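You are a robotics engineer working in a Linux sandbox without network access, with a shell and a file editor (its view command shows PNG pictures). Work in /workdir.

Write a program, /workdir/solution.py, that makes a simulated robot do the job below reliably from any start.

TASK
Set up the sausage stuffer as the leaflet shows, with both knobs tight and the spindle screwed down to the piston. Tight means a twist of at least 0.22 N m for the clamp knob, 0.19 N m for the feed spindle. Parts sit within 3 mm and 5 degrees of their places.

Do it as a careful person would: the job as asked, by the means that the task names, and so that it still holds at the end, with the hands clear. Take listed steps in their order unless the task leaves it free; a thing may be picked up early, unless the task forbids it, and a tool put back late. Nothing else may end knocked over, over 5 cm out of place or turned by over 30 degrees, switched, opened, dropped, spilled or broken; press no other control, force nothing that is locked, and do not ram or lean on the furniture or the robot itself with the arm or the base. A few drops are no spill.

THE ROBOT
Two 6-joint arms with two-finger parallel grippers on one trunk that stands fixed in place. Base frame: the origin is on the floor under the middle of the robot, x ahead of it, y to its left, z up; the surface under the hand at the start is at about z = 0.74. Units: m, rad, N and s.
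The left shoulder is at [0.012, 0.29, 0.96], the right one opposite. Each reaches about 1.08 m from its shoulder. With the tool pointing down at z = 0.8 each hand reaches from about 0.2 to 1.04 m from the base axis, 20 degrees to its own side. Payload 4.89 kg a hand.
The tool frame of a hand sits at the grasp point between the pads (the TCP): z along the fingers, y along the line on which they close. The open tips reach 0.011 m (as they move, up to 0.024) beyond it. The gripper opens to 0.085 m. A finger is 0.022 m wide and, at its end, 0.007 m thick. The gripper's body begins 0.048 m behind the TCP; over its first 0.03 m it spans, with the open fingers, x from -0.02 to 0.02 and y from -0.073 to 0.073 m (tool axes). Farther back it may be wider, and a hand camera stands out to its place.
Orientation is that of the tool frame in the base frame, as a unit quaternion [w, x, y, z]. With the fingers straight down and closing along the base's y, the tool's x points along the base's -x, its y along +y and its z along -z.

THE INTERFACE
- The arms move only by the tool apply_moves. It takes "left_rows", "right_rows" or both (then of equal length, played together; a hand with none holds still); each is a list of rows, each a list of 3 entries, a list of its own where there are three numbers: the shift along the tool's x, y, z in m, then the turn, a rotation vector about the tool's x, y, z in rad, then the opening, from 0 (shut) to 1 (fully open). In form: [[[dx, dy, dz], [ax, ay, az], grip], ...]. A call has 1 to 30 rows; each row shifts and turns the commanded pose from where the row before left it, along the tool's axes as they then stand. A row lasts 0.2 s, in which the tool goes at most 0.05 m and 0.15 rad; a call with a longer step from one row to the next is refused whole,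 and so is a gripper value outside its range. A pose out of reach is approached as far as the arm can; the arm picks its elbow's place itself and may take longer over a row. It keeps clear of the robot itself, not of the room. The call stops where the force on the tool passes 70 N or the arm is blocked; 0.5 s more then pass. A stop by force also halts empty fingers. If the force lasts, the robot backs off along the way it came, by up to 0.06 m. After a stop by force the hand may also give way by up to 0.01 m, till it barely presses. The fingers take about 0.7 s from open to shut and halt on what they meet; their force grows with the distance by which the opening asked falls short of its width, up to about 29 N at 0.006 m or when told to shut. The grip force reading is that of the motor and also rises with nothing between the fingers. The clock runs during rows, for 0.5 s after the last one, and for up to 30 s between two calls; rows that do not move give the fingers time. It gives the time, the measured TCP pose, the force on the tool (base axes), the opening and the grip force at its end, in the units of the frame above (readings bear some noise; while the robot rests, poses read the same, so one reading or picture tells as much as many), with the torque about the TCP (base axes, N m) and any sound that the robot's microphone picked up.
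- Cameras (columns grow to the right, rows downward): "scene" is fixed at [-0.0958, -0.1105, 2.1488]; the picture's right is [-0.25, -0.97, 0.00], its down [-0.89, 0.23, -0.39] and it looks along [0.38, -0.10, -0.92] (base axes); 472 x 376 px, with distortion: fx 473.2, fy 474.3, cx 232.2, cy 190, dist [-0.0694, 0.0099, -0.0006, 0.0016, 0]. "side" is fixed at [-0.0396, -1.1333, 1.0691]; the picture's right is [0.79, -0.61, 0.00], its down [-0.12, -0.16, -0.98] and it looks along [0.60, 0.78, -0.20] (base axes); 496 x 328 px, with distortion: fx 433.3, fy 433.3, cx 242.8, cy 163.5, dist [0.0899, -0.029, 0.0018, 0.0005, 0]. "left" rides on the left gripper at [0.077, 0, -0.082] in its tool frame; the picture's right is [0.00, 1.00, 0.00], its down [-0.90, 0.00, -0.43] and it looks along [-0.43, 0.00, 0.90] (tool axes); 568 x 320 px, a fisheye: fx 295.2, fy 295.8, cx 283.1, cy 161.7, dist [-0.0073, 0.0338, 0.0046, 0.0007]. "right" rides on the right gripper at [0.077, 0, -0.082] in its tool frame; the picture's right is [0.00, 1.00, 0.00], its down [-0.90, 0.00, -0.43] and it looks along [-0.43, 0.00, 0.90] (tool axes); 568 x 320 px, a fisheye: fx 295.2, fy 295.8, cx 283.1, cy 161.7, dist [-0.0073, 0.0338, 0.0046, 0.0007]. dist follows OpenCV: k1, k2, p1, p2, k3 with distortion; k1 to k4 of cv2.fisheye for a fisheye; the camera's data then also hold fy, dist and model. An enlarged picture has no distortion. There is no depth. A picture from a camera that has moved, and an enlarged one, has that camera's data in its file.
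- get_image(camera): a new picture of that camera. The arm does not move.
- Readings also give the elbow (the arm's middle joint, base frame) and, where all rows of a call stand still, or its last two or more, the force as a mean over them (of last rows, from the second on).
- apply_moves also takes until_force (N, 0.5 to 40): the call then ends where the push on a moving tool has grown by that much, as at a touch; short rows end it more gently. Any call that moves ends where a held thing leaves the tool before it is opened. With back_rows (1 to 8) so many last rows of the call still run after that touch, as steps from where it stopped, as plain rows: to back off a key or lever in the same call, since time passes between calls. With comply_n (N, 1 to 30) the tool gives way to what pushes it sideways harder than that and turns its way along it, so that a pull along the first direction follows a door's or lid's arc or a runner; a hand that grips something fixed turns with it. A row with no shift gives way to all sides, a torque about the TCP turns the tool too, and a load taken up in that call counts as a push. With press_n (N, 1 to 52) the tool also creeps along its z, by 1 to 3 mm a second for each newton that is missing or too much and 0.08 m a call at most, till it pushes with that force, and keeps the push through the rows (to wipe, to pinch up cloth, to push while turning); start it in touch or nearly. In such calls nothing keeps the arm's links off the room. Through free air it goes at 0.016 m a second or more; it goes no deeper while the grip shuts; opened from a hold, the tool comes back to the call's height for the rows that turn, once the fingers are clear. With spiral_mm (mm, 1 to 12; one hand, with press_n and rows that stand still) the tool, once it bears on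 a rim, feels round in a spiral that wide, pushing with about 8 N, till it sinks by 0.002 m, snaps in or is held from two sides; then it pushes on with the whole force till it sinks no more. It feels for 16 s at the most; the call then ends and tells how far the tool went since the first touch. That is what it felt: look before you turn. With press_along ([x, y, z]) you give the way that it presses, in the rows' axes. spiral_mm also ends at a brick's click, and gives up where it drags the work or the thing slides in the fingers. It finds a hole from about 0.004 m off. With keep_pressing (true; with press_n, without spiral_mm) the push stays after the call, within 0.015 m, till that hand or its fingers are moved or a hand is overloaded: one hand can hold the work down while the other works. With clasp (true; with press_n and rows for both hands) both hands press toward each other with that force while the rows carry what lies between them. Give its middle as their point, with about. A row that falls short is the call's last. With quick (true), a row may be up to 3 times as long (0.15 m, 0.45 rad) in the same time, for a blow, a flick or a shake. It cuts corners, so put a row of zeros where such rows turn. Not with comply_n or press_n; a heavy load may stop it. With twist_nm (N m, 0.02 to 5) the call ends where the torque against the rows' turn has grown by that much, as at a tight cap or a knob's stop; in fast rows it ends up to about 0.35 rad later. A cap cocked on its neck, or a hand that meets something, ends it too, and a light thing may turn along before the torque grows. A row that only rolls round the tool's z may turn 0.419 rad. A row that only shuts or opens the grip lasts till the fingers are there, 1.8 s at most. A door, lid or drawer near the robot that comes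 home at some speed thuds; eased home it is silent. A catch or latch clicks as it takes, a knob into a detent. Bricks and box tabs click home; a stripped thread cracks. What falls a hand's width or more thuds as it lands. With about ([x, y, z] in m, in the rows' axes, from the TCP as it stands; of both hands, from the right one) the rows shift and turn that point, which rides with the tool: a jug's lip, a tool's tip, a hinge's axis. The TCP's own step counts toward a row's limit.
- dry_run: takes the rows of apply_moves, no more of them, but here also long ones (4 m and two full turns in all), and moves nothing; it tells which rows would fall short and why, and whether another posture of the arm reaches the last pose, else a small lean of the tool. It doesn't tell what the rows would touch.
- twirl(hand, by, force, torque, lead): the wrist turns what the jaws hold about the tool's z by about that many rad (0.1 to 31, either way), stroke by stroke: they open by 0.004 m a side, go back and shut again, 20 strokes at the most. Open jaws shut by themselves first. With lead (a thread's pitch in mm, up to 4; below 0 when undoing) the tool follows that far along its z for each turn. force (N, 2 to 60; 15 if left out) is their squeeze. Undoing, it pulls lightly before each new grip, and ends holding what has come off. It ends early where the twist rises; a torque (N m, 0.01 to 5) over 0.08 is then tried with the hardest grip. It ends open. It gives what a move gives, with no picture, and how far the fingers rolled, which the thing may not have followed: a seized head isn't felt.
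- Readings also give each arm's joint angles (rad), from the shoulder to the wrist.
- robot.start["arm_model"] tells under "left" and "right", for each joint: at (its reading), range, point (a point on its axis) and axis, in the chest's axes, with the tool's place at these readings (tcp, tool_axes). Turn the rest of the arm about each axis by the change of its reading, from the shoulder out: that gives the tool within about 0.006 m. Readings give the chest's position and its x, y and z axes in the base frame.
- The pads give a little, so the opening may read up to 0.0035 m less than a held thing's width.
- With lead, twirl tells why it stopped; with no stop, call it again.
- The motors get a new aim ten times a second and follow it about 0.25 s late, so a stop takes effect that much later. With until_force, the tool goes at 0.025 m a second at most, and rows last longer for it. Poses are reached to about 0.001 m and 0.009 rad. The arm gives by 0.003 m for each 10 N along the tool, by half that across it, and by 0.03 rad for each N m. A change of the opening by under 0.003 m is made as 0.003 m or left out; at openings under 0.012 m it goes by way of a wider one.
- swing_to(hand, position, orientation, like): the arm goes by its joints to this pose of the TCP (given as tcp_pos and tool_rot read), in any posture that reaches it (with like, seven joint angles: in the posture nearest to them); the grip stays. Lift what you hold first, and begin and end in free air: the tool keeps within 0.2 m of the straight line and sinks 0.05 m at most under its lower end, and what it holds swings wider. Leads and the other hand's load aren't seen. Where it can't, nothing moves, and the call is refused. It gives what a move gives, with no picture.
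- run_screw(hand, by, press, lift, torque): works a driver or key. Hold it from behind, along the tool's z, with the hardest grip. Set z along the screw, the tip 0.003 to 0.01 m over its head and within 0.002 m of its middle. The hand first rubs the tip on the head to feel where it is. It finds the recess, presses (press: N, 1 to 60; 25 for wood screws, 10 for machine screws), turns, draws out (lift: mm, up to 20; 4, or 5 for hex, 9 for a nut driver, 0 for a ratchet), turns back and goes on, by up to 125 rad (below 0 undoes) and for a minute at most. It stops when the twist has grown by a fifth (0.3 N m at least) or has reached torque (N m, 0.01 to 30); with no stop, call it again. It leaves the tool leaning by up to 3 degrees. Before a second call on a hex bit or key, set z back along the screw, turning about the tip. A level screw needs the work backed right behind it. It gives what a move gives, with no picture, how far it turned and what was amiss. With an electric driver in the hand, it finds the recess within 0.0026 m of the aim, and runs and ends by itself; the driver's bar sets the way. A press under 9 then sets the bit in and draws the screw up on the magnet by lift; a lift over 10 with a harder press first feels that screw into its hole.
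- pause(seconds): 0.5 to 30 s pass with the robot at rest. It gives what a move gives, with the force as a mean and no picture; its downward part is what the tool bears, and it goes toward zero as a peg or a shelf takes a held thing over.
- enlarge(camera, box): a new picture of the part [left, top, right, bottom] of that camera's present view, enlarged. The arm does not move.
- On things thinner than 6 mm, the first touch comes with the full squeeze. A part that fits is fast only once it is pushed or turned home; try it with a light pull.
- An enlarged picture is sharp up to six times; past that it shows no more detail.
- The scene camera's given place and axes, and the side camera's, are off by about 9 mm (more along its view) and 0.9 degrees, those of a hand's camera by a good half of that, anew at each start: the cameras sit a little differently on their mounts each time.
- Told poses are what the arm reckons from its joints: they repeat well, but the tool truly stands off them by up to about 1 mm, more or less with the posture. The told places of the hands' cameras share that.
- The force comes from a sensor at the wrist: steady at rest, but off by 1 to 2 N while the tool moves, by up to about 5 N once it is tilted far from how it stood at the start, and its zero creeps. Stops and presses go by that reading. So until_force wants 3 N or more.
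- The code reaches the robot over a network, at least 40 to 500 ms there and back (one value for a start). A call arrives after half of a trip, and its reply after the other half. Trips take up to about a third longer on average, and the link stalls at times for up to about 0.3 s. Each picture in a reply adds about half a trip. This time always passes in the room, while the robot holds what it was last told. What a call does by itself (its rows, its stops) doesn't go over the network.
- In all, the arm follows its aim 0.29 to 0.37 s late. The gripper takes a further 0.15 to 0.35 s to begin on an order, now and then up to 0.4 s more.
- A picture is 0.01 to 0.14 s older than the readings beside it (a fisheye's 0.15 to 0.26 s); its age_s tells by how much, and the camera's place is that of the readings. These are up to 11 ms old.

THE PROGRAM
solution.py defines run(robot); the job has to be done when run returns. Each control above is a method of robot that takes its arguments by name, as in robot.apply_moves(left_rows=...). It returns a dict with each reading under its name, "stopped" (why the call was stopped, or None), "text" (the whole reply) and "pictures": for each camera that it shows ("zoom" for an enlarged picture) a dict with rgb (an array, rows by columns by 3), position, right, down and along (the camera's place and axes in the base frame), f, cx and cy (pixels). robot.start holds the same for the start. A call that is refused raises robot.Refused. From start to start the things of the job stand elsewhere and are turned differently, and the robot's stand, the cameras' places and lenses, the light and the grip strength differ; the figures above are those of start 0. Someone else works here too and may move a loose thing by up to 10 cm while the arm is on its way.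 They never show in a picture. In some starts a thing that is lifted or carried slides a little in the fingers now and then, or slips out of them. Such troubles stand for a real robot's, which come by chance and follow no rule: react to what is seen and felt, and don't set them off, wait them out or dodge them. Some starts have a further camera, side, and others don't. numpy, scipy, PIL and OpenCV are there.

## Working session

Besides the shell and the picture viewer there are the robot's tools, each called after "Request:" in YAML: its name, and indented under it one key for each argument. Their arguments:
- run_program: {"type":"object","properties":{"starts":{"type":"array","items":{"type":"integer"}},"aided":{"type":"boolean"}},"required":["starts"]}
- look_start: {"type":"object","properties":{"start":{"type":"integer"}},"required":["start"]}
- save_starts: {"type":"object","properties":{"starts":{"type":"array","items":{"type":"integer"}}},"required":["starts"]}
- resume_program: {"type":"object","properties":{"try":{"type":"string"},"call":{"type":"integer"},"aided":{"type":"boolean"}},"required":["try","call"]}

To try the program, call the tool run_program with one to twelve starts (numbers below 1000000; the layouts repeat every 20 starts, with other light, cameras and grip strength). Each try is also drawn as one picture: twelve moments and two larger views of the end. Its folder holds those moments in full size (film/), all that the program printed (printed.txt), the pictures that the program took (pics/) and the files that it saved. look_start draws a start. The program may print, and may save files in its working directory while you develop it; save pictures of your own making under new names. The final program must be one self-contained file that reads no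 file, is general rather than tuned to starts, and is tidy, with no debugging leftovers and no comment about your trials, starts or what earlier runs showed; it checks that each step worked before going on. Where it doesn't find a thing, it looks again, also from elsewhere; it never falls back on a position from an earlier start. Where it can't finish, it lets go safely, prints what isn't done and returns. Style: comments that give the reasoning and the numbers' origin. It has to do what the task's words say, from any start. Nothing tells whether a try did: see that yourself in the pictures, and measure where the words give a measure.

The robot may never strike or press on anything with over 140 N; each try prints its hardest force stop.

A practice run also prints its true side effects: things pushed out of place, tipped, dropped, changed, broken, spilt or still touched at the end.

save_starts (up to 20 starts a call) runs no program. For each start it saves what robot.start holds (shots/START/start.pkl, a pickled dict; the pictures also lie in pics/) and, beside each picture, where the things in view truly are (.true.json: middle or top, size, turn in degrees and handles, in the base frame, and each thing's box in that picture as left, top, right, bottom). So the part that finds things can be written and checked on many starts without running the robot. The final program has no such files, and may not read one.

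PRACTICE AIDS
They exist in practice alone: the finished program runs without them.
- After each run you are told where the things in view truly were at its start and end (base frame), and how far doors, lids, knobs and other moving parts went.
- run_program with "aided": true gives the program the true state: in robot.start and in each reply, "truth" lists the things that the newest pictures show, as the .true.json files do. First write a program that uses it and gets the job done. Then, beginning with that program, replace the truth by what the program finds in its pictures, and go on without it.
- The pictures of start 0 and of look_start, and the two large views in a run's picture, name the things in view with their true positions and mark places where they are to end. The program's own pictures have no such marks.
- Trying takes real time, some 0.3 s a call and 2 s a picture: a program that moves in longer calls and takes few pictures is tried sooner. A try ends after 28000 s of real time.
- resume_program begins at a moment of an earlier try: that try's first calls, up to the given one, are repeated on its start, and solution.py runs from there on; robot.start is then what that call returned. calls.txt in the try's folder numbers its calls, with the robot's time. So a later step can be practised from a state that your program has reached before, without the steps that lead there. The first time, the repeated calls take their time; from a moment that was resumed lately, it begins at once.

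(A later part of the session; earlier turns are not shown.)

Request:
run_program:
  starts: [0,6,7,8,9,10,11,12,13,14,15,16]
  aided: true

```text
start 0: the program crashed; ended at 317 s after 139 calls; force stops 0; side effects: none; picture: runs/024_start0/film.png
truly, at the start (base frame, m): stuffer frame middle [0.484, -0.242, 0.834], turned 177.0 degrees; stuffing horn middle [0.328, -0.534, 0.753], turned -136.0 degrees; filled barrel middle [0.449, -0.044, 0.79], turned -145.0 degrees; piston middle [0.674, -0.023, 0.756], turned 47.0 degrees; bridge middle [0.417, 0.116, 0.747], turned 37.0 degrees; clamp knob middle [0.48, -0.534, 0.75], turned 2.0 degrees; clamp knob middle [0.318, -0.238, 0.75], turned -114.0 degrees; feed spindle middle [0.35, -0.424, 0.766], turned -168.0 degrees; drying board middle [0.436, -0.427, 0.759], turned -97.0 degrees; leaflet middle [0.74, -0.588, 0.873], turned -92.0 degrees
truly, at the end (base frame, m): stuffer frame middle [0.484, -0.242, 0.834], turned 177.0 degrees; stuffing horn middle [0.54, 0.041, 0.753], turned -137.0 degrees; filled barrel middle [0.449, -0.044, 0.79], turned -145.0 degrees; piston middle [0.674, -0.024, 0.756], turned 47.0 degrees; bridge middle [0.416, 0.116, 0.747], turned 37.0 degrees; clamp knob middle [0.482, -0.534, 0.75], turned 2.0 degrees; clamp knob middle [0.317, -0.238, 0.75], turned -114.0 degrees; feed spindle middle [0.35, -0.424, 0.766], turned -168.0 degrees; drying board middle [0.436, -0.427, 0.759], turned -97.0 degrees; leaflet middle [0.74, -0.588, 0.873], turned -92.0 degrees
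56 the right hand finds no way to [0.55 0.2  1.02]
Traceback (most recent call last):
  File "solution.py", line 1675, in run
    home=thing.T; T0=h.T
                     ^^^
AttributeError: 'NoneType' object has no attribute 'T'

start 6: the program ran to its end; ended at 775 s after 373 calls; force stops 0; side effects: none; picture: runs/024_start6/film.png
truly, at the start (base frame, m): stuffer frame middle [0.561, 0.054, 0.834], turned 5.0 degrees; stuffing horn middle [0.652, -0.138, 0.761], turned 50.0 degrees; filled barrel middle [0.759, 0.135, 0.79], turned 73.0 degrees; piston middle [0.571, 0.237, 0.756], turned 106.0 degrees; bridge middle [0.546, 0.405, 0.747], turned -32.0 degrees; clamp knob middle [0.541, -0.196, 0.75], turned -106.0 degrees; clamp knob middle [0.519, -0.128, 0.75], turned -16.0 degrees; feed spindle middle [0.771, -0.081, 0.755], turned -156.0 degrees; drying board middle [0.699, -0.154, 0.759], turned -99.0 degrees
truly, at the end (base frame, m): stuffer frame middle [0.561, 0.054, 0.834], turned 5.0 degrees; stuffing horn middle [0.854, 0.023, 0.753], turned 51.0 degrees; filled barrel middle [0.754, 0.161, 0.79], turned 70.0 degrees; piston middle [0.569, 0.251, 0.756], turned 105.0 degrees; bridge middle [0.542, 0.4, 0.747], turned -32.0 degrees; clamp knob middle [0.793, -0.001, 0.75], turned -161.0 degrees; clamp knob middle [0.512, -0.139, 0.75], turned -16.0 degrees; feed spindle middle [0.727, -0.036, 0.752], turned -167.0 degrees; drying board middle [0.699, -0.154, 0.759], turned -99.0 degrees
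201 the right hand cannot reach [0.848 0.003 0.919]
drop piston n 225 tilt 0 z [0.74, 0.772] moved 0.001
drop bridge n 252 tilt 0 z [0.74, 0.754] moved 0.002
drop knob n 281 tilt 180 z [0.74, 0.76] moved 0.084
drop knob n 308 tilt 0 z [0.74, 0.76] moved 0.002
drop spindle n 338 tilt 84 z [0.723, 0.781] moved 0.051
drop barrel n 367 tilt 0 z [0.74, 0.84] moved 0.031

start 7: the program ran to its end; ended at 833 s after 380 calls; force stops 0; side effects: none; picture: runs/024_start7/film.png
truly, at the start (base frame, m): stuffer frame middle [0.782, 0.029, 0.834], turned 3.0 degrees; stuffing horn middle [0.669, -0.443, 0.753], turned 153.0 degrees; filled barrel middle [0.574, -0.09, 0.79], turned 65.0 degrees; piston middle [0.771, 0.273, 0.756], turned -74.0 degrees; bridge middle [0.596, 0.282, 0.747], turned 28.0 degrees; clamp knob middle [0.765, -0.493, 0.75], turned -38.0 degrees; clamp knob middle [0.878, -0.208, 0.75], turned -162.0 degrees; feed spindle middle [0.752, -0.178, 0.752], turned -78.0 degrees; drying board middle [0.7, -0.245, 0.759], turned -90.0 degrees
truly, at the end (base frame, m): stuffer frame middle [0.782, 0.029, 0.834], turned 3.0 degrees; stuffing horn middle [0.661, -0.441, 0.753], turned 150.0 degrees; filled barrel middle [0.603, -0.06, 0.79], turned 65.0 degrees; piston middle [0.78, 0.279, 0.756], turned -75.0 degrees; bridge middle [0.6, 0.281, 0.747], turned 27.0 degrees; clamp knob middle [0.794, -0.421, 0.75], turned 9.0 degrees; clamp knob middle [0.87, -0.201, 0.75], turned -161.0 degrees; feed spindle middle [0.763, -0.14, 0.752], turned -92.0 degrees; drying board middle [0.7, -0.245, 0.759], turned -90.0 degrees
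drop horn n 203 tilt 5 z [0.73, 0.776] moved 0.001
drop piston n 232 tilt 0 z [0.74, 0.772] moved 0.001
drop bridge n 259 tilt 0 z [0.74, 0.754] moved 0.001
drop knob n 288 tilt 0 z [0.74, 0.76] moved 0.001
drop knob n 315 tilt 180 z [0.74, 0.76] moved 0.051
drop spindle n 345 tilt 84 z [0.72, 0.784] moved 0.052
drop barrel n 374 tilt 0 z [0.74, 0.84] moved 0.02

start 8: the program ran to its end; ended at 705 s after 372 calls; force stops 0; side effects: none; picture: runs/024_start8/film.png
truly, at the start (base frame, m): stuffer frame middle [0.734, -0.016, 0.834], turned -176.0 degrees; stuffing horn middle [0.655, -0.432, 0.753], turned 141.0 degrees; filled barrel middle [0.735, 0.183, 0.79], turned -23.0 degrees; piston middle [0.84, 0.362, 0.756], turned 66.0 degrees; bridge middle [0.518, 0.01, 0.747], turned -16.0 degrees; clamp knob middle [0.51, -0.132, 0.75], turned 3.0 degrees; clamp knob middle [0.803, -0.196, 0.75], turned 129.0 degrees; feed spindle middle [0.515, -0.392, 0.752], turned 93.0 degrees; drying board middle [0.65, -0.27, 0.759], turned -90.0 degrees
truly, at the end (base frame, m): 
drop horn n 213 tilt 90 z [0.73, 0.776] moved 0.028
drop piston n 242 tilt 0 z [0.74, 0.772] moved 0.002
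drop bridge n 269 tilt 0 z [0.74, 0.754] moved 0.001
drop knob n 298 tilt 0 z [0.74, 0.76] moved 0.003
drop knob not in view
drop spindle not in view
drop barrel not in view

start 9: the program ran to its end; ended at 711 s after 384 calls; force stops 0; side effects: none; picture: runs/024_start9/film.png
truly, at the start (base frame, m): stuffer frame middle [0.611, -0.055, 0.834], turned -76.0 degrees; stuffing horn middle [0.701, -0.216, 0.755], turned 85.0 degrees; filled barrel middle [0.803, 0.044, 0.79], turned -43.0 degrees; piston middle [0.7, 0.354, 0.756], turned 118.0 degrees; bridge middle [0.601, 0.217, 0.747], turned 89.0 degrees; clamp knob middle [0.731, -0.383, 0.75], turned -40.0 degrees; clamp knob middle [0.673, -0.491, 0.75], turned 92.0 degrees; feed spindle middle [0.855, -0.118, 0.752], turned -124.0 degrees; leaflet middle [0.897, -0.483, 0.873], turned -93.0 degrees; drying board middle [0.58, -0.268, 0.759], turned -94.0 degrees
truly, at the end (base frame, m): stuffer frame middle [0.611, -0.055, 0.834], turned -76.0 degrees; stuffing horn middle [0.814, -0.258, 0.753], turned -151.0 degrees; filled barrel middle [0.811, 0.048, 0.79], turned -45.0 degrees; piston middle [0.72, 0.338, 0.756], turned 117.0 degrees; bridge middle [0.597, 0.22, 0.747], turned 88.0 degrees; clamp knob middle [0.737, -0.375, 0.756], turned 11.0 degrees; clamp knob middle [0.692, -0.501, 0.75], turned 96.0 degrees; feed spindle middle [0.845, -0.154, 0.752], turned -135.0 degrees
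drop horn n 207 tilt 90 z [0.73, 0.776] moved 0.058
drop piston n 236 tilt 0 z [0.74, 0.772] moved 0.002
drop bridge n 263 tilt 0 z [0.74, 0.754] moved 0.003
drop knob n 292 tilt 90 z [0.733, 0.778] moved 0.018
drop knob n 319 tilt 0 z [0.74, 0.76] moved 0.002
drop spindle n 349 tilt 84 z [0.722, 0.782] moved 0.044
drop barrel n 378 tilt 0 z [0.74, 0.84] moved 0.008

start 10: the program ran to its end; ended at 818 s after 409 calls; force stops 0; side effects: none; picture: runs/024_start10/film.png
truly, at the start (base frame, m): stuffer frame middle [0.432, 0.066, 0.834], turned -93.0 degrees; stuffing horn middle [0.624, 0.096, 0.753], turned 77.0 degrees; filled barrel middle [0.591, 0.292, 0.79], turned -107.0 degrees; piston middle [0.506, 0.487, 0.756], turned 174.0 degrees; bridge middle [0.425, 0.237, 0.747], turned -9.0 degrees; clamp knob middle [0.553, -0.233, 0.75], turned -122.0 degrees; clamp knob middle [0.348, -0.263, 0.75], turned 52.0 degrees; feed spindle middle [0.641, -0.033, 0.752], turned 80.0 degrees; drying board middle [0.5, -0.12, 0.759], turned -90.0 degrees; leaflet middle [0.867, -0.219, 0.873], turned -99.0 degrees
truly, at the end (base frame, m): stuffer frame middle [0.432, 0.066, 0.834], turned -93.0 degrees; stuffing horn middle [0.632, 0.092, 0.753], turned 83.0 degrees; filled barrel middle [0.593, 0.372, 0.79], turned -104.0 degrees; piston middle [0.512, 0.489, 0.756], turned 173.0 degrees; bridge middle [0.451, 0.217, 0.747], turned -5.0 degrees; clamp knob middle [0.538, -0.23, 0.75], turned -122.0 degrees; clamp knob middle [0.399, -0.238, 0.75], turned -172.0 degrees; feed spindle middle [0.596, -0.049, 0.752], turned 90.0 degrees
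Try 1: the spindle slipped out of the right hand.
Try 1: the barrel slipped out of the left hand.
drop horn n 234 tilt 5 z [0.73, 0.776] moved 0.008
drop piston n 261 tilt 0 z [0.74, 0.772] moved 0.002
drop bridge n 288 tilt 0 z [0.74, 0.754] moved 0.003
drop knob n 317 tilt 180 z [0.74, 0.76] moved 0.045
drop knob n 344 tilt 0 z [0.74, 0.76] moved 0.002
drop spindle n 374 tilt 84 z [0.72, 0.784] moved 0.045
drop barrel n 403 tilt 0 z [0.74, 0.84] moved 0.062

start 11: the program ran to its end; ended at 838 s after 384 calls; force stops 0; side effects: none; picture: runs/024_start11/film.png
truly, at the start (base frame, m): stuffer frame middle [0.56, -0.004, 0.834], turned -177.0 degrees; stuffing horn middle [0.78, -0.089, 0.753], turned 89.0 degrees; filled barrel middle [0.787, 0.127, 0.79], turned 25.0 degrees; piston middle [0.714, 0.314, 0.756], turned 107.0 degrees; bridge middle [0.514, 0.185, 0.747], turned 172.0 degrees; clamp knob middle [0.463, -0.359, 0.75], turned 177.0 degrees; clamp knob middle [0.77, -0.309, 0.75], turned -110.0 degrees; feed spindle middle [0.668, -0.473, 0.752], turned 116.0 degrees; drying board middle [0.6, -0.22, 0.759], turned -90.0 degrees; leaflet middle [0.997, -0.214, 0.873], turned -85.0 degrees
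truly, at the end (base frame, m): stuffer frame middle [0.56, -0.004, 0.834], turned -177.0 degrees; stuffing horn middle [0.787, -0.119, 0.753], turned 35.0 degrees; filled barrel middle [0.779, 0.122, 0.79], turned 25.0 degrees; piston middle [0.719, 0.311, 0.756], turned 107.0 degrees; bridge middle [0.508, 0.189, 0.747], turned 176.0 degrees; clamp knob middle [0.498, -0.313, 0.75], turned 131.0 degrees; clamp knob middle [0.778, -0.32, 0.75], turned -110.0 degrees; feed spindle middle [0.619, -0.457, 0.752], turned 108.0 degrees; leaflet middle [0.997, -0.214, 0.873], turned -85.0 degrees
drop horn n 207 tilt 90 z [0.73, 0.776] moved 0.04
drop piston n 236 tilt 0 z [0.74, 0.772] moved 0.001
drop bridge n 263 tilt 0 z [0.74, 0.754] moved 0.002
drop knob n 292 tilt 0 z [0.74, 0.76] moved 0.002
drop knob n 319 tilt 180 z [0.74, 0.76] moved 0.041
drop spindle n 349 tilt 84 z [0.726, 0.777] moved 0.043
drop barrel n 378 tilt 0 z [0.74, 0.84] moved 0.008

start 12: the program ran to its end; ended at 731 s after 385 calls; force stops 0; side effects: none; picture: runs/024_start12/film.png
truly, at the start (base frame, m): stuffer frame middle [0.708, 0.141, 0.834], turned -91.0 degrees; stuffing horn middle [0.724, -0.228, 0.753], turned 21.0 degrees; filled barrel middle [0.727, 0.334, 0.79], turned 153.0 degrees; piston middle [0.602, 0.478, 0.756], turned -145.0 degrees; bridge middle [0.464, 0.262, 0.747], turned 80.0 degrees; clamp knob middle [0.502, -0.226, 0.75], turned 38.0 degrees; clamp knob middle [0.644, -0.025, 0.75], turned 3.0 degrees; feed spindle middle [0.453, 0.051, 0.752], turned -68.0 degrees; drying board middle [0.55, -0.12, 0.759], turned -90.0 degrees; leaflet middle [0.9, -0.224, 0.873], turned -83.0 degrees
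truly, at the end (base frame, m): stuffer frame middle [0.708, 0.141, 0.834], turned -91.0 degrees; stuffing horn middle [0.77, -0.224, 0.756], turned -2.0 degrees; filled barrel middle [0.716, 0.356, 0.79], turned 155.0 degrees; piston middle [0.598, 0.494, 0.756], turned -145.0 degrees; bridge middle [0.481, 0.251, 0.747], turned 81.0 degrees; clamp knob middle [0.455, 0.027, 0.756], turned 15.0 degrees; clamp knob middle [0.654, 0.016, 0.75], turned 63.0 degrees; feed spindle middle [0.573, 0.088, 0.752], turned -66.0 degrees
drop horn n 208 tilt 46 z [0.723, 0.789] moved 0.021
drop piston n 237 tilt 0 z [0.74, 0.772] moved 0.004
drop bridge n 264 tilt 0 z [0.74, 0.754] moved 0.001
drop knob n 293 tilt 180 z [0.74, 0.76] moved 0.051
drop knob n 320 tilt 90 z [0.733, 0.778] moved 0.087
drop spindle n 352 tilt 84 z [0.731, 0.773] moved 0.035
drop barrel n 379 tilt 0 z [0.74, 0.84] moved 0.016

start 13: the program ran to its end; ended at 729 s after 384 calls; force stops 0; side effects: none; picture: runs/024_start13/film.png
truly, at the start (base frame, m): stuffer frame middle [0.783, -0.002, 0.834], turned 178.0 degrees; stuffing horn middle [0.525, -0.09, 0.753], turned -173.0 degrees; filled barrel middle [0.686, 0.16, 0.79], turned 10.0 degrees; piston middle [0.859, 0.195, 0.756], turned -109.0 degrees; bridge middle [0.556, 0.109, 0.747], turned 73.0 degrees; clamp knob middle [0.618, -0.112, 0.75], turned 47.0 degrees; clamp knob middle [0.589, -0.415, 0.75], turned 150.0 degrees; feed spindle middle [0.753, -0.269, 0.752], turned -2.0 degrees; drying board middle [0.613, -0.292, 0.759], turned -75.0 degrees; leaflet middle [0.924, -0.397, 0.873], turned -90.0 degrees
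truly, at the end (base frame, m): stuffer frame middle [0.783, -0.002, 0.834], turned 178.0 degrees; stuffing horn middle [0.508, -0.115, 0.753], turned -120.0 degrees; filled barrel middle [0.692, 0.192, 0.79], turned 10.0 degrees; piston middle [0.87, 0.193, 0.756], turned -109.0 degrees; bridge middle [0.572, 0.101, 0.747], turned 72.0 degrees; clamp knob middle [0.641, -0.126, 0.75], turned 55.0 degrees; clamp knob middle [0.605, -0.357, 0.75], turned -145.0 degrees; feed spindle middle [0.746, -0.383, 0.752], turned 10.0 degrees
drop horn n 207 tilt 90 z [0.73, 0.776] moved 0.032
drop piston n 236 tilt 0 z [0.74, 0.772] moved 0.003
drop bridge n 263 tilt 0 z [0.74, 0.754] moved 0.002
drop knob n 292 tilt 0 z [0.74, 0.76] moved 0.019
drop knob n 319 tilt 180 z [0.74, 0.76] moved 0.053
drop spindle n 349 tilt 84 z [0.725, 0.779] moved 0.027
drop barrel n 378 tilt 0 z [0.74, 0.84] moved 0.032

start 14: the program ran to its end; ended at 599 s after 309 calls; force stops 0; side effects: none; picture: runs/024_start14/film.png
truly, at the start (base frame, m): stuffer frame middle [0.67, -0.022, 0.834], turned 26.0 degrees; stuffing horn middle [0.571, -0.243, 0.758], turned -27.0 degrees; filled barrel middle [0.894, 0.223, 0.79], turned -152.0 degrees; piston middle [0.639, 0.408, 0.756], turned 130.0 degrees; bridge middle [0.719, 0.191, 0.747], turned 0.0 degrees; clamp knob middle [0.537, -0.376, 0.75], turned -101.0 degrees; clamp knob middle [0.656, -0.362, 0.75], turned -93.0 degrees; feed spindle middle [0.74, -0.336, 0.752], turned 88.0 degrees; drying board middle [0.638, -0.21, 0.759], turned -91.0 degrees
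truly, at the end (base frame, m): 
59 the right hand cannot set the horn down as it holds it
176 the left hand cannot set the barrel down as it holds it
drop piston n 202 tilt 0 z [0.74, 0.772] moved 0.0
drop bridge n 229 tilt 0 z [0.74, 0.754] moved 0.0
drop knob n 258 tilt 180 z [0.74, 0.76] moved 0.057
drop knob not in view
drop spindle not in view

start 15: the program ran to its end; ended at 624 s after 331 calls; force stops 0; side effects: none; picture: runs/024_start15/film.png
truly, at the start (base frame, m): stuffer frame middle [0.684, 0.009, 0.834], turned 106.0 degrees; stuffing horn middle [0.585, -0.336, 0.753], turned -92.0 degrees; filled barrel middle [0.524, 0.253, 0.79], turned -105.0 degrees; piston middle [0.685, 0.389, 0.756], turned -68.0 degrees; bridge middle [0.689, 0.251, 0.747], turned 27.0 degrees; clamp knob middle [0.793, -0.201, 0.75], turned -94.0 degrees; clamp knob middle [0.555, -0.272, 0.75], turned -14.0 degrees; feed spindle middle [0.766, -0.312, 0.752], turned -96.0 degrees; drying board middle [0.65, -0.17, 0.759], turned -90.0 degrees
truly, at the end (base frame, m): 
56 the right hand finds no way to [0.55 0.2  1.02]
drop piston n 201 tilt 0 z [0.74, 0.772] moved 0.002
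drop bridge n 228 tilt 0 z [0.74, 0.754] moved 0.002
drop knob n 257 tilt 180 z [0.74, 0.76] moved 0.04
drop knob not in view
drop spindle not in view
drop barrel not in view

start 16: the program ran to its end; ended at 901 s after 444 calls; force stops 0; side effects: none; picture: runs/024_start16/film.png
truly, at the start (base frame, m): stuffer frame middle [0.641, 0.017, 0.834], turned 41.0 degrees; stuffing horn middle [0.626, -0.386, 0.753], turned 89.0 degrees; filled barrel middle [0.835, -0.008, 0.79], turned 100.0 degrees; piston middle [0.819, 0.237, 0.756], turned 5.0 degrees; bridge middle [0.67, 0.339, 0.747], turned 90.0 degrees; clamp knob middle [0.886, -0.222, 0.75], turned 79.0 degrees; clamp knob middle [0.767, -0.384, 0.75], turned -116.0 degrees; feed spindle middle [0.634, -0.301, 0.755], turned 23.0 degrees; drying board middle [0.7, -0.22, 0.759], turned -90.0 degrees
truly, at the end (base frame, m): stuffer frame middle [0.641, 0.017, 0.834], turned 41.0 degrees; stuffing horn middle [0.84, -0.321, 0.753], turned 79.0 degrees; filled barrel middle [0.779, -0.099, 0.79], turned 101.0 degrees; piston middle [0.78, 0.16, 0.756], turned 9.0 degrees; bridge middle [0.662, 0.311, 0.747], turned 96.0 degrees; clamp knob middle [0.899, -0.23, 0.75], turned 77.0 degrees; clamp knob middle [0.742, -0.469, 0.753], turned 166.0 degrees; feed spindle middle [0.65, -0.337, 0.752], turned 19.0 degrees; drying board middle [0.7, -0.22, 0.759], turned -90.0 degrees; leaflet middle [1.074, -0.34, 0.873], turned -84.0 degrees
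78 the piston slipped out of the left hand
  at [0.724 0.117 0.995] t 183.5
SLIP piston n 83 tilt 0 z [0.74, 0.772] moved 0.079
101 the bridge slipped out of the left hand
  at [0.67  0.339 0.893] t 220.9
SLIP bridge n 106 tilt 0 z [0.74, 0.754] moved 0.021
Try 1: the barrel slipped out of the right hand.
Try 2: the fingers missed the barrel.
drop horn n 256 tilt 5 z [0.73, 0.776] moved 0.001
drop piston n 285 tilt 0 z [0.74, 0.772] moved 0.0
drop bridge n 312 tilt 0 z [0.74, 0.754] moved 0.002
drop knob n 341 tilt 47 z [0.73, 0.776] moved 0.092
drop knob n 368 tilt 0 z [0.74, 0.76] moved 0.001
Try 1: the spindle slipped out of the right hand.
drop spindle n 411 tilt 84 z [0.72, 0.784] moved 0.047
drop barrel n 438 tilt 0 z [0.74, 0.84] moved 0.019
```

```bash
cd /workdir && wc -l src/*.py dev/*.py && cat b.sh l.sh && cat src/a_base.py
```

```text
    98 src/a_base.py
    52 src/b0_solid.py
    85 src/b1_models.py
   193 src/b_arm.py
    26 src/c_cam.py
   179 src/d_fit.py
   135 src/e_find.py
   168 src/f_scene.py
   169 src/g_job.py
   149 src/h_pick.py
   153 src/i_place.py
    98 src/j_screw.py
    66 src/k_run.py
     5 dev/ed.py
    16 dev/m_all.py
    50 dev/m_carry.py
    20 dev/m_dry.py
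    35 dev/m_survey.py
    22 dev/m_t1.py
    23 dev/m_t2.py
     6 dev/m_t3.py
    54 dev/m_views.py
    75 dev/rec.py
    97 dev/tools.py
  1974 total
#!/bin/bash
# build: b.sh [dev main]
cd /workdir
if [ -z "$1" ]; then cat src/*.py > solution.py; else cat src/*.py dev/rec.py "$@" > solution.py; fi
python3 -m py_compile solution.py && wc -l solution.py
#!/bin/bash
# l.sh run [from-pattern] : compact log
d=$(ls -d /workdir/runs/$1* | tail -1)
sed -e 's/STOP stopped in row \([0-9]*\) ([a-z]* hand): the force on the tool changed.*/TOUCH \1/' -e 's/_rows//' $d/log.txt | sed -n "${2:-1},${3:-\$}p" | cut -c1-${W:-260}
import functools
import itertools
import math
from collections import namedtuple

import cv2
import numpy as np
from scipy.ndimage import map_coordinates
from scipy.spatial import ConvexHull
from scipy.spatial.transform import Rotation

MM = 1e-3
DEG = math.pi / 180
EX, EY, EZ = np.eye(3)


class Failed(Exception):
    """A try at a step went wrong; the text says how."""


# ----------------------------------------------------------------------------
# Poses (4x4 matrices)
# ----------------------------------------------------------------------------

def unit(v):
    v = np.asarray(v, float)
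    return v / np.maximum(np.linalg.norm(v, axis=-1, keepdims=True), 1e-12)


def pose(position=(0, 0, 0), axes=None):
    T = np.eye(4)
    T[:3, 3] = position
    if axes is not None:
        T[:3, :3] = axes
    return T


def shift(x=0.0, y=0.0, z=0.0):
    return pose((x, y, z))


def turn(vector):
    return pose(axes=cv2.Rodrigues(np.asarray(vector, float))[0])


def rotvec(T):
    return Rotation.from_matrix(T[:3, :3]).as_rotvec()


def inv(T):
    return pose(-T[:3, :3].T @ T[:3, 3], T[:3, :3].T)


def apply(T, points):
    return np.asarray(points, float) @ T[:3, :3].T + T[:3, 3]


def moved(T, vector):
    """T shifted along the base's axes."""
    return pose(vector) @ T


def upright(position, yaw=0.0):
    return pose(position) @ turn(EZ * yaw)


def yaw_of(T):
    return math.atan2(T[1, 0], T[0, 0])


def frame_from(position, z, x):
    """The pose with this z axis whose x axis is as near to x as can be."""
    z = unit(z)
    y = unit(np.cross(z, x))
    return pose(position, np.column_stack([np.cross(y, z), y, z]))


def tool_down(position, yaw):
    """Fingers straight down; yaw is the bearing of the side that carries the camera."""
    return frame_from(position, -EZ, (math.cos(yaw), math.sin(yaw), 0))


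def angle_between(a, b):
    return math.acos(np.clip(unit(a) @ unit(b), -1, 1))


def swing(a, b):
    """Rotation vector of the shortest turn from direction a to direction b."""
    return unit(np.cross(a, b)) * angle_between(a, b)


def wrap(angle, period=2 * math.pi):
    return (angle + period / 2) % period - period / 2


def gap_between(A, B):
    """Distance and angle between two poses."""
    return np.linalg.norm(A[:3, 3] - B[:3, 3]), np.linalg.norm(rotvec(inv(A) @ B))
```

```bash
cd /workdir && cat src/b0_solid.py src/b1_models.py
```

```text
# ----------------------------------------------------------------------------
# Shapes. Everything is a list of convex solids; the same solids give the
# outlines to fit, tell what hides what, and keep the hands clear of things.
# ----------------------------------------------------------------------------

class Solid:
    """A convex piece. `look` names the contrast at its outline (see CONTRAST); None means it is not fitted."""

    def __init__(self, corners_mm, look=None):
        self.corners = np.array(corners_mm, float) * MM
        self.look = look
        self.planes = np.unique(ConvexHull(self.corners).equations.round(7), axis=0)
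        self.middle = self.corners.mean(0)
        self.radius = np.linalg.norm(self.corners - self.middle, axis=1).max()

    def distance(self, points):
        """A lower bound of each point's distance from the solid; negative inside."""
        return (points @ self.planes[:, :3].T + self.planes[:, 3]).max(1)

    def entry(self, eye, points):
        """Where the rays from the eye to the points enter the solid (1 is at the point); inf if they miss it."""
        height = self.planes[:, :3] @ eye + self.planes[:, 3]
        rate = (points - eye) @ self.planes[:, :3].T
        crossing = -height / np.where(np.abs(rate) < 1e-12, 1e-12, rate)
        near = np.where(rate < 0, crossing, -np.inf).max(1)
        far = np.where(rate >= 0, crossing, np.inf).min(1)
        return np.where((near < far) & (far > 0), near, np.inf)


def placed(shape, T):
    return [Solid(apply(T, solid.corners) / MM, solid.look) for solid in shape]


def box(x, y, z, look=None):
    return Solid(list(itertools.product(x, y, z)), look)


def rings(profile, sides=40, at=(0, 0)):
    """Corners of a body of revolution about z, from (radius, z) pairs."""
    a = np.arange(sides) * 2 * math.pi / sides
    return np.vstack([np.column_stack([at[0] + r * np.cos(a), at[1] + r * np.sin(a), np.full(sides, z)]) for r, z in profile])


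def lathe(profile, look=None, sides=40, at=(0, 0)):
    return Solid(rings(profile, sides, at), look)


def disc(radius, z, look, at=(0, 0)):
    """A round mark or a hole's mouth, lying on a face at height z."""
    return lathe([(radius, z), (radius, z + 0.05)], look, at=at)


# The parts' measures (mm) come from enlarged pictures taken from several sides.

# Frame: origin on the table under the seat's axis, x along the posts, the outlet toward -y.
PLATE_TOP, SEAT_TOP, SHOULDER, STUD_TOP, POST_X = 15, 51, 162, 188, 70
SLOT_Y, SLOT_TOP = -72.1, 50    # middle of the outlet's slot, which is 37.6 x 5.1 mm


def frame_shape():
    bevel = [(0, 1, 1), (1, 0, 1), (1, 1, 0), (0.3, 1, 0.3), (1, 0.3, 0.3), (0.3, 0.3, 1), (0.42, 0.42, 0.42)]
    plate = [(sx * (99.6 - 3.4 * u), -4.95 + sy * (79.6 - 3.4 * v), 9.2 + sz * (5.8 - 3.4 * w))
             for sx, sy, sz in itertools.product((-1, 1), repeat=3) for u, v, w in bevel]
    shape = [Solid(plate, "red"),
             box((32, 92), (-70.1, -50.1), (PLATE_TOP, PLATE_TOP + 0.1), "bright"),     # label
             lathe([(46.5, PLATE_TOP), (46.5, SEAT_TOP - 0.3)]),
             disc(46.85, SEAT_TOP + 0.2, "bright"),
             lathe([(39, SEAT_TOP + 0.4), (39, 57), (36, 59.8)]),                        # spigot inside the barrel
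             disc(10.9, 59.9, "dark"),
             box((-24, 24), (-79, -44), (PLATE_TOP, SLOT_TOP))]                          # outlet
    for at in ((POST_X, 0), (-POST_X, 0)):
        shape += [disc(12, 20.8, "bright", at),
                  lathe([(7.8, 21), (7.8, SHOULDER - 0.6)], sides=16, at=at),
                  disc(8, SHOULDER - 0.3, "white", at),
                  lathe([(3.9, SHOULDER), (3.9, STUD_TOP - 1.5), (2.9, STUD_TOP - 0.5)], "steel", 16, at)]
    return shape


def horn_shape():
    """Origin in the middle of the flange's back, z toward the tip."""
    flange = [(sx * a, sy * b, z) for sx in (-1, 1) for sy in (-1, 1) for a, b in ((18, 15), (15, 18)) for z in (0, 3.6)]
    return [Solid(flange, "white"), lathe([(11.7, 3.6), (8.5, 53)], "white"), lathe([(8.5, 53), (8.05, 112)], "white")]


def spindle_shape(screw):
    """Origin at the screw's tip, z toward the hub, x along the handle."""
    bar = rings([(3.4, 0)], 16)[:, :2]
    return [lathe([(13.5, 84.3), (14.5, 85.3), (14.5, 106), (12.8, 107.8)], "black"), screw,
            *(Solid([(side * x, y, 97.2 + z) for x in (13.5, 50) for y, z in bar], "steel") for side in (-1, 1))]


# From the side the thread mirrors the table and only its core shows. From above its crests make the outline.
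SPINDLE_FROM_SIDE = spindle_shape(lathe([(4.6, 0.6), (4.6, 84.3)], "steel", 24))
SPINDLE_FROM_ABOVE = spindle_shape(lathe([(6.8, 3), (6.8, 84.3)], "thread", 24))

# The other parts have their origins in the middle of their undersides.
SHAPES = {
    "frame": frame_shape(),
    "horn": horn_shape(),
    "spindle": SPINDLE_FROM_SIDE,
    "barrel": [lathe([(42.5, 0), (42.5, 99.5)]), disc(43, 99.9, "white"), disc(40.85, 100, "red")],
    # Of the piston only the land above its blue sealing ring has a plain outline.
    "piston": [lathe([(39, 9.9), (39, 15), (38, 16)], "white"), lathe([(37, 0), (39, 2), (39, 9.4)]),
               lathe([(13, 16), (13, 31), (12, 32)])],
    "bridge": [box((-88, 88), (-17, 17), (0.3, 13.7), "red"), disc(14.1, 14.3, "brass"), disc(7.45, 14.5, "bore"),
               disc(4.75, 13.8, "hole", (POST_X, 0)), disc(4.75, 13.8, "hole", (-POST_X, 0))],
    "knob": [lathe([(17.05, 7.7), (17.05, 20)], "black", 8), lathe([(9, 0), (9, 7.7)], sides=16)],
    "board": [box((-109.3, 109.3), (-44.5, 44.5), (0, 8), "blue"), box((-89, -81), (-20, 20), (8, 20)),
              box((4, 20), (-25, 25), (8, 16)), lathe([(16, 8), (16, 37.4)], sides=16, at=(75, 0)), disc(7.5, 37.6, "dark", (75, 0))],
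    # In the frame's axes: the horn in its slot, the fingers on it, and their links above.
    "horn space": [box((-14, 14), (-186, -85), (22, 100)), box((-32, 32), (-135, -95), (20, 100)),
                   box((-62, 62), (-140, -85), (60, 100))],
    "leaflet": [Solid([(x, y, z) for y in (-210, 210) for x, z in ((0, 0), (124, 265), (126, 265), (193, 0))])],
}

# What a thing hides, where that differs from its shape: one can look into the barrel, and parts lie on the board.
HIDING = {"barrel": [Solid(rings([(r, z) for r in (41, 43) for z in (0, 100)], 16).reshape(4, 16, 3)[:, [k - 1, k]].reshape(8, 3))
                     for k in range(16)],
          "board": []}


def fingertips(gap):
    """How far the tips reach beyond the TCP: 24 mm when shut and 11 mm when open, on the arc of 57 mm links."""
    return -0.033 + math.sqrt(0.057 ** 2 - (gap / 2 - 0.006) ** 2)


def hand_boxes(gap):
    """The gripper as boxes in the tool's axes (mm): pad, carrier and links of each finger, then body and camera."""
    tip, half = fingertips(gap) / MM, gap / 2 / MM
    boxes = []
    for side in (-1, 1):
        boxes += [((-11, 11), (side * half, side * (half + 7)), (tip - 10, tip)),
                  ((-11, 11), (side * half, side * (half + 12)), (tip - 38, tip - 9)),
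                  ((-19, 19), (side * min(half, 20), side * min(half + 42, 73)), (-78, tip - 38))]
    return boxes + [((-38, 38), (-45, 45), (-145, -72)), ((38, 104), (-22, 22), (-135, -76))]
```

```bash
cd /workdir && cat src/b_arm.py src/c_cam.py
```

```text
# ----------------------------------------------------------------------------
# Arms
# ----------------------------------------------------------------------------

MAX_GAP = 0.085
ROW_TURN = 0.14         # rad a row; the interface allows 0.15
ROW_ROLL = 0.40         # rad a row about the tool's z alone; it allows 0.419
JOINT_MARGIN = 0.02     # rad kept from the ends of the joints' ranges


class Kinematics:
    """The arm's joints, from robot.start["arm_model"], to tell beforehand what is in reach."""

    def __init__(self, model, chest):
        self.used = [i for i, (low, high) in enumerate(model["range"]) if high > low]
        self.at = np.array(model["at"])[self.used]
        self.low, self.high = (np.array(model["range"])[self.used] + (JOINT_MARGIN, -JOINT_MARGIN)).T
        self.points = apply(chest, np.array(model["point"])[self.used])
        self.axes = unit(np.array(model["axis"])[self.used]) @ chest[:3, :3].T
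        x, _, z = np.array(model["tool_axes"])
        self.tool = chest @ frame_from(model["tcp"], z, x)

    def roll(self, q):
        """The last joint's angle, counted about the tool's z (one arm's readings are mirrored)."""
        return q[5] * np.sign(self.axes[5] @ self.tool[:3, 2])

    def forward(self, q):
        """The tool's pose, and a point and the direction of each joint's axis."""
        T, points, axes = np.eye(4), [], []
        for point, axis, angle in zip(self.points, self.axes, q - self.at):
            points.append(T[:3, :3] @ point + T[:3, 3])
            axes.append(T[:3, :3] @ axis)
            step = turn(axis * angle)
            step[:3, 3] = point - step[:3, :3] @ point
            T = T @ step
        return T @ self.tool, np.array(points), np.array(axes)

    def solve(self, goal, q):
        """Joint angles near q that reach the goal, or None."""
        q = np.array(q, float)
        for _ in range(30):
            T, points, axes = self.forward(q)
            miss = np.r_[goal[:3, 3] - T[:3, 3], cv2.Rodrigues(goal[:3, :3] @ T[:3, :3].T)[0].ravel()]
            if np.abs(miss).max() < 1e-3:
                return q
            J = np.vstack([np.cross(axes, T[:3, 3] - points).T, axes.T])
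            step = np.linalg.solve(J.T @ J + 1e-4 * np.eye(6), J.T @ miss)
            q += step / max(1.0, np.abs(step).max() / 0.5)
        return None

    def allowed(self, q):
        """Inside the ranges, with the elbow bent and the wrist's axes well apart."""
        return q is not None and (q > self.low).all() and (q < self.high).all() and q[2] > 0.12 and abs(math.sin(q[4])) > 0.3

    def posture(self, goal):
        """Joint angles at the goal, in the same posture as at the start; None if it is out of reach."""
        q = self.at
        for T in between(self.tool, goal, roll_between(self.tool, goal), (0.35, 0.7, 1)):
            found = self.solve(T, q)
            q = q if found is None else found
        if found is not None:
            found[5] = wrap(found[5])
        return found if self.allowed(found) else None

    def follow(self, poses, q):
        """Joint angles at the end of a path, or None if some pose of it is out of reach."""
        for T in poses:
            q = self.solve(T, q)
            if not self.allowed(q):
                return None
        return q


def between(A, B, roll, fractions):
    """Poses on the straight way from A to B: the tool's z swings the short way while the tool rolls by `roll`."""
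    lean = swing(A[:3, 2], B[:3, 2])
    return [pose(A[:3, 3] + s * (B[:3, 3] - A[:3, 3]), (turn(lean * s) @ A @ turn(EZ * roll * s))[:3, :3])
            for s in fractions]


def roll_between(A, B):
    return yaw_of(inv(turn(swing(A[:3, 2], B[:3, 2])) @ A) @ B)


class Arm:
    def __init__(self, robot, side):
        start = robot.start
        self.robot, self.side = robot, side
        chest = pose(start["chest position"], np.array(start["chest axes"]).T)
        self.joints = Kinematics(start["arm_model"][side], chest)
        self.grip = 1.0
        self.read(start)

    def read(self, reply):
        def value(name):
            return np.array(reply[f"{self.side}_{name}"], float)

        self.T = pose(value("tcp_pos"), Rotation.from_quat(np.roll(value("tool_rot"), -1)).as_matrix())
        self.q = value("joint angles")[self.joints.used]
        self.force = value("mean force" if f"{self.side}_mean force" in reply else "contact_force")
        self.torque = value("torque")
        self.gap = float(value("finger_gap"))
        self.stopped = reply.get("stopped")
        self.aim = self.T       # the commanded pose, as far as it is known
        self.reply = reply
        return reply

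    @property
    def position(self):
        return self.T[:3, 3].copy()

    @property
    def roll(self):
        return self.joints.roll(self.q)

    def route(self, start, goal, q):
        """The roll with which a straight move reaches the goal, and the joints there; None if none does."""
        short = roll_between(start, goal)
        for roll in (short, short - math.copysign(2 * math.pi, short)):
            span = max(gap_between(start, goal)[0] / 0.15, angle_between(start[:3, 2], goal[:3, 2]) / 0.4, abs(roll) / 1.5)
            end = self.joints.follow(between(start, goal, roll, np.linspace(0, 1, int(span) + 2)[1:]), q)
            if end is not None:
                return roll, end
        return None

    def path(self, goals, speed=0.04):
        """One pose a row on straight legs through the goals, each begun and ended gently; None if out of reach."""
        poses, start, q = [], self.aim, self.q
        for goal in goals:
            route = self.route(start, goal, q)
            if route is None:
                return None
            roll, q = route
            angle = math.hypot(roll, angle_between(start[:3, 2], goal[:3, 2]))
            count = math.ceil(max(gap_between(start, goal)[0] / speed, angle / ROW_TURN))
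            steps = np.r_[1 / 3, 2 / 3, np.ones(count - 1), 2 / 3, 1 / 3] if count > 1 else np.ones(1)
            poses += between(start, goal, roll, np.cumsum(steps) / steps.sum())
            start = goal
        return poses

    def row(self, step=np.eye(4)):
        return [[float(v) for v in step[:3, 3]], [float(v) for v in rotvec(step)], float(self.grip)]

    def rows_through(self, poses):
        return [self.row(inv(A) @ B) for A, B in zip([self.aim] + poses, poses)]

    def confirms(self, poses):
        """Whether the robot, which also knows its body and its other arm, can follow these poses."""
        rows = self.rows_through(poses[::-math.ceil(len(poses) / 30)][::-1])
        try:
            return "fall short" not in self.robot.dry_run(**{f"{self.side}_rows": rows})["text"]
        except self.robot.Refused:
            return False

    def play(self, rows, **options):
        """Runs rows, 30 to a call, until one call is stopped."""
        for first in range(0, len(rows), 30):
            before = aim = self.aim
            for step, angle, _ in rows[first:first + 30]:
                aim = aim @ pose(step) @ turn(angle)
            self.read(self.robot.apply_moves(**{f"{self.side}_rows": rows[first:first + 30]}, **options))
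            if self.stopped:
                break
            # The joints stick up to 1 mm from their aim. After a short move the sum of the rows therefore tells
            # the commanded pose better than the reading does, which then counts for a third.
            miss = inv(aim) @ self.T
            if gap_between(before, aim)[0] < 0.06 and gap_between(aim, self.T)[0] < 0.002:
                self.aim = aim @ pose(miss[:3, 3] / 3) @ turn(rotvec(miss) / 3)

    def move(self, *goals, speed=0.04, rest=1, **options):
        """Straight moves at `speed` m a row, then a rest of some rows."""
        poses = self.path(goals, speed)
        if poses is None:
            raise Failed(f"the {self.side} hand cannot reach {np.round(goals[-1][:3, 3], 3)}")
        self.play(self.rows_through(poses) + [self.row()] * rest, **options)

    def settle(self, goal, point, tolerance=0.35 * MM):
        """Moves to the goal, and hops there anew until a point of the tool (its own axes) is right, seen from above."""
        self.move(goal, speed=0.01, rest=2)
        for _ in range(4):
            if np.linalg.norm((apply(self.T, point) - apply(goal, point))[:2]) < tolerance:
                break
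            self.move(moved(goal, 0.004 * EZ), goal, speed=0.004, rest=2)

    def aim_gap(self, gap):
        """Sets the opening for the rows to come; 0 is the full grip."""
        self.grip = float(np.clip(gap / MAX_GAP, 0, 1))

    def set_gap(self, gap):
        self.aim_gap(gap)
        self.play([self.row()] * 3)


# ----------------------------------------------------------------------------
# Pictures
# ----------------------------------------------------------------------------

def camera_pose(picture):
    return frame_from(picture["position"], picture["along"], picture["right"])


def lens_pixels(picture, rays):
    """Pixels of rays (camera axes) in a plain picture, through its lens's distortion."""
    x, y, z = np.asarray(rays, float).T
    k = picture["dist"]
    if picture["model"] == "fisheye":
        r = np.maximum(np.hypot(x, y), 1e-9)
        a = np.arctan2(r, z)
        scale = a * (1 + k[0] * a ** 2 + k[1] * a ** 4 + k[2] * a ** 6 + k[3] * a ** 8) / r
        u, v = x * scale, y * scale
    else:
        x, y = x / z, y / z
        r2 = x * x + y * y
        scale = 1 + k[0] * r2 + k[1] * r2 ** 2 + k[4] * r2 ** 3
        u = x * scale + 2 * k[2] * x * y + k[3] * (r2 + 2 * x * x)
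        v = y * scale + k[2] * (r2 + 2 * y * y) + 2 * k[3] * x * y
    return np.column_stack([picture["f"] * u + picture["cx"], picture["fy"] * v + picture["cy"]])
```

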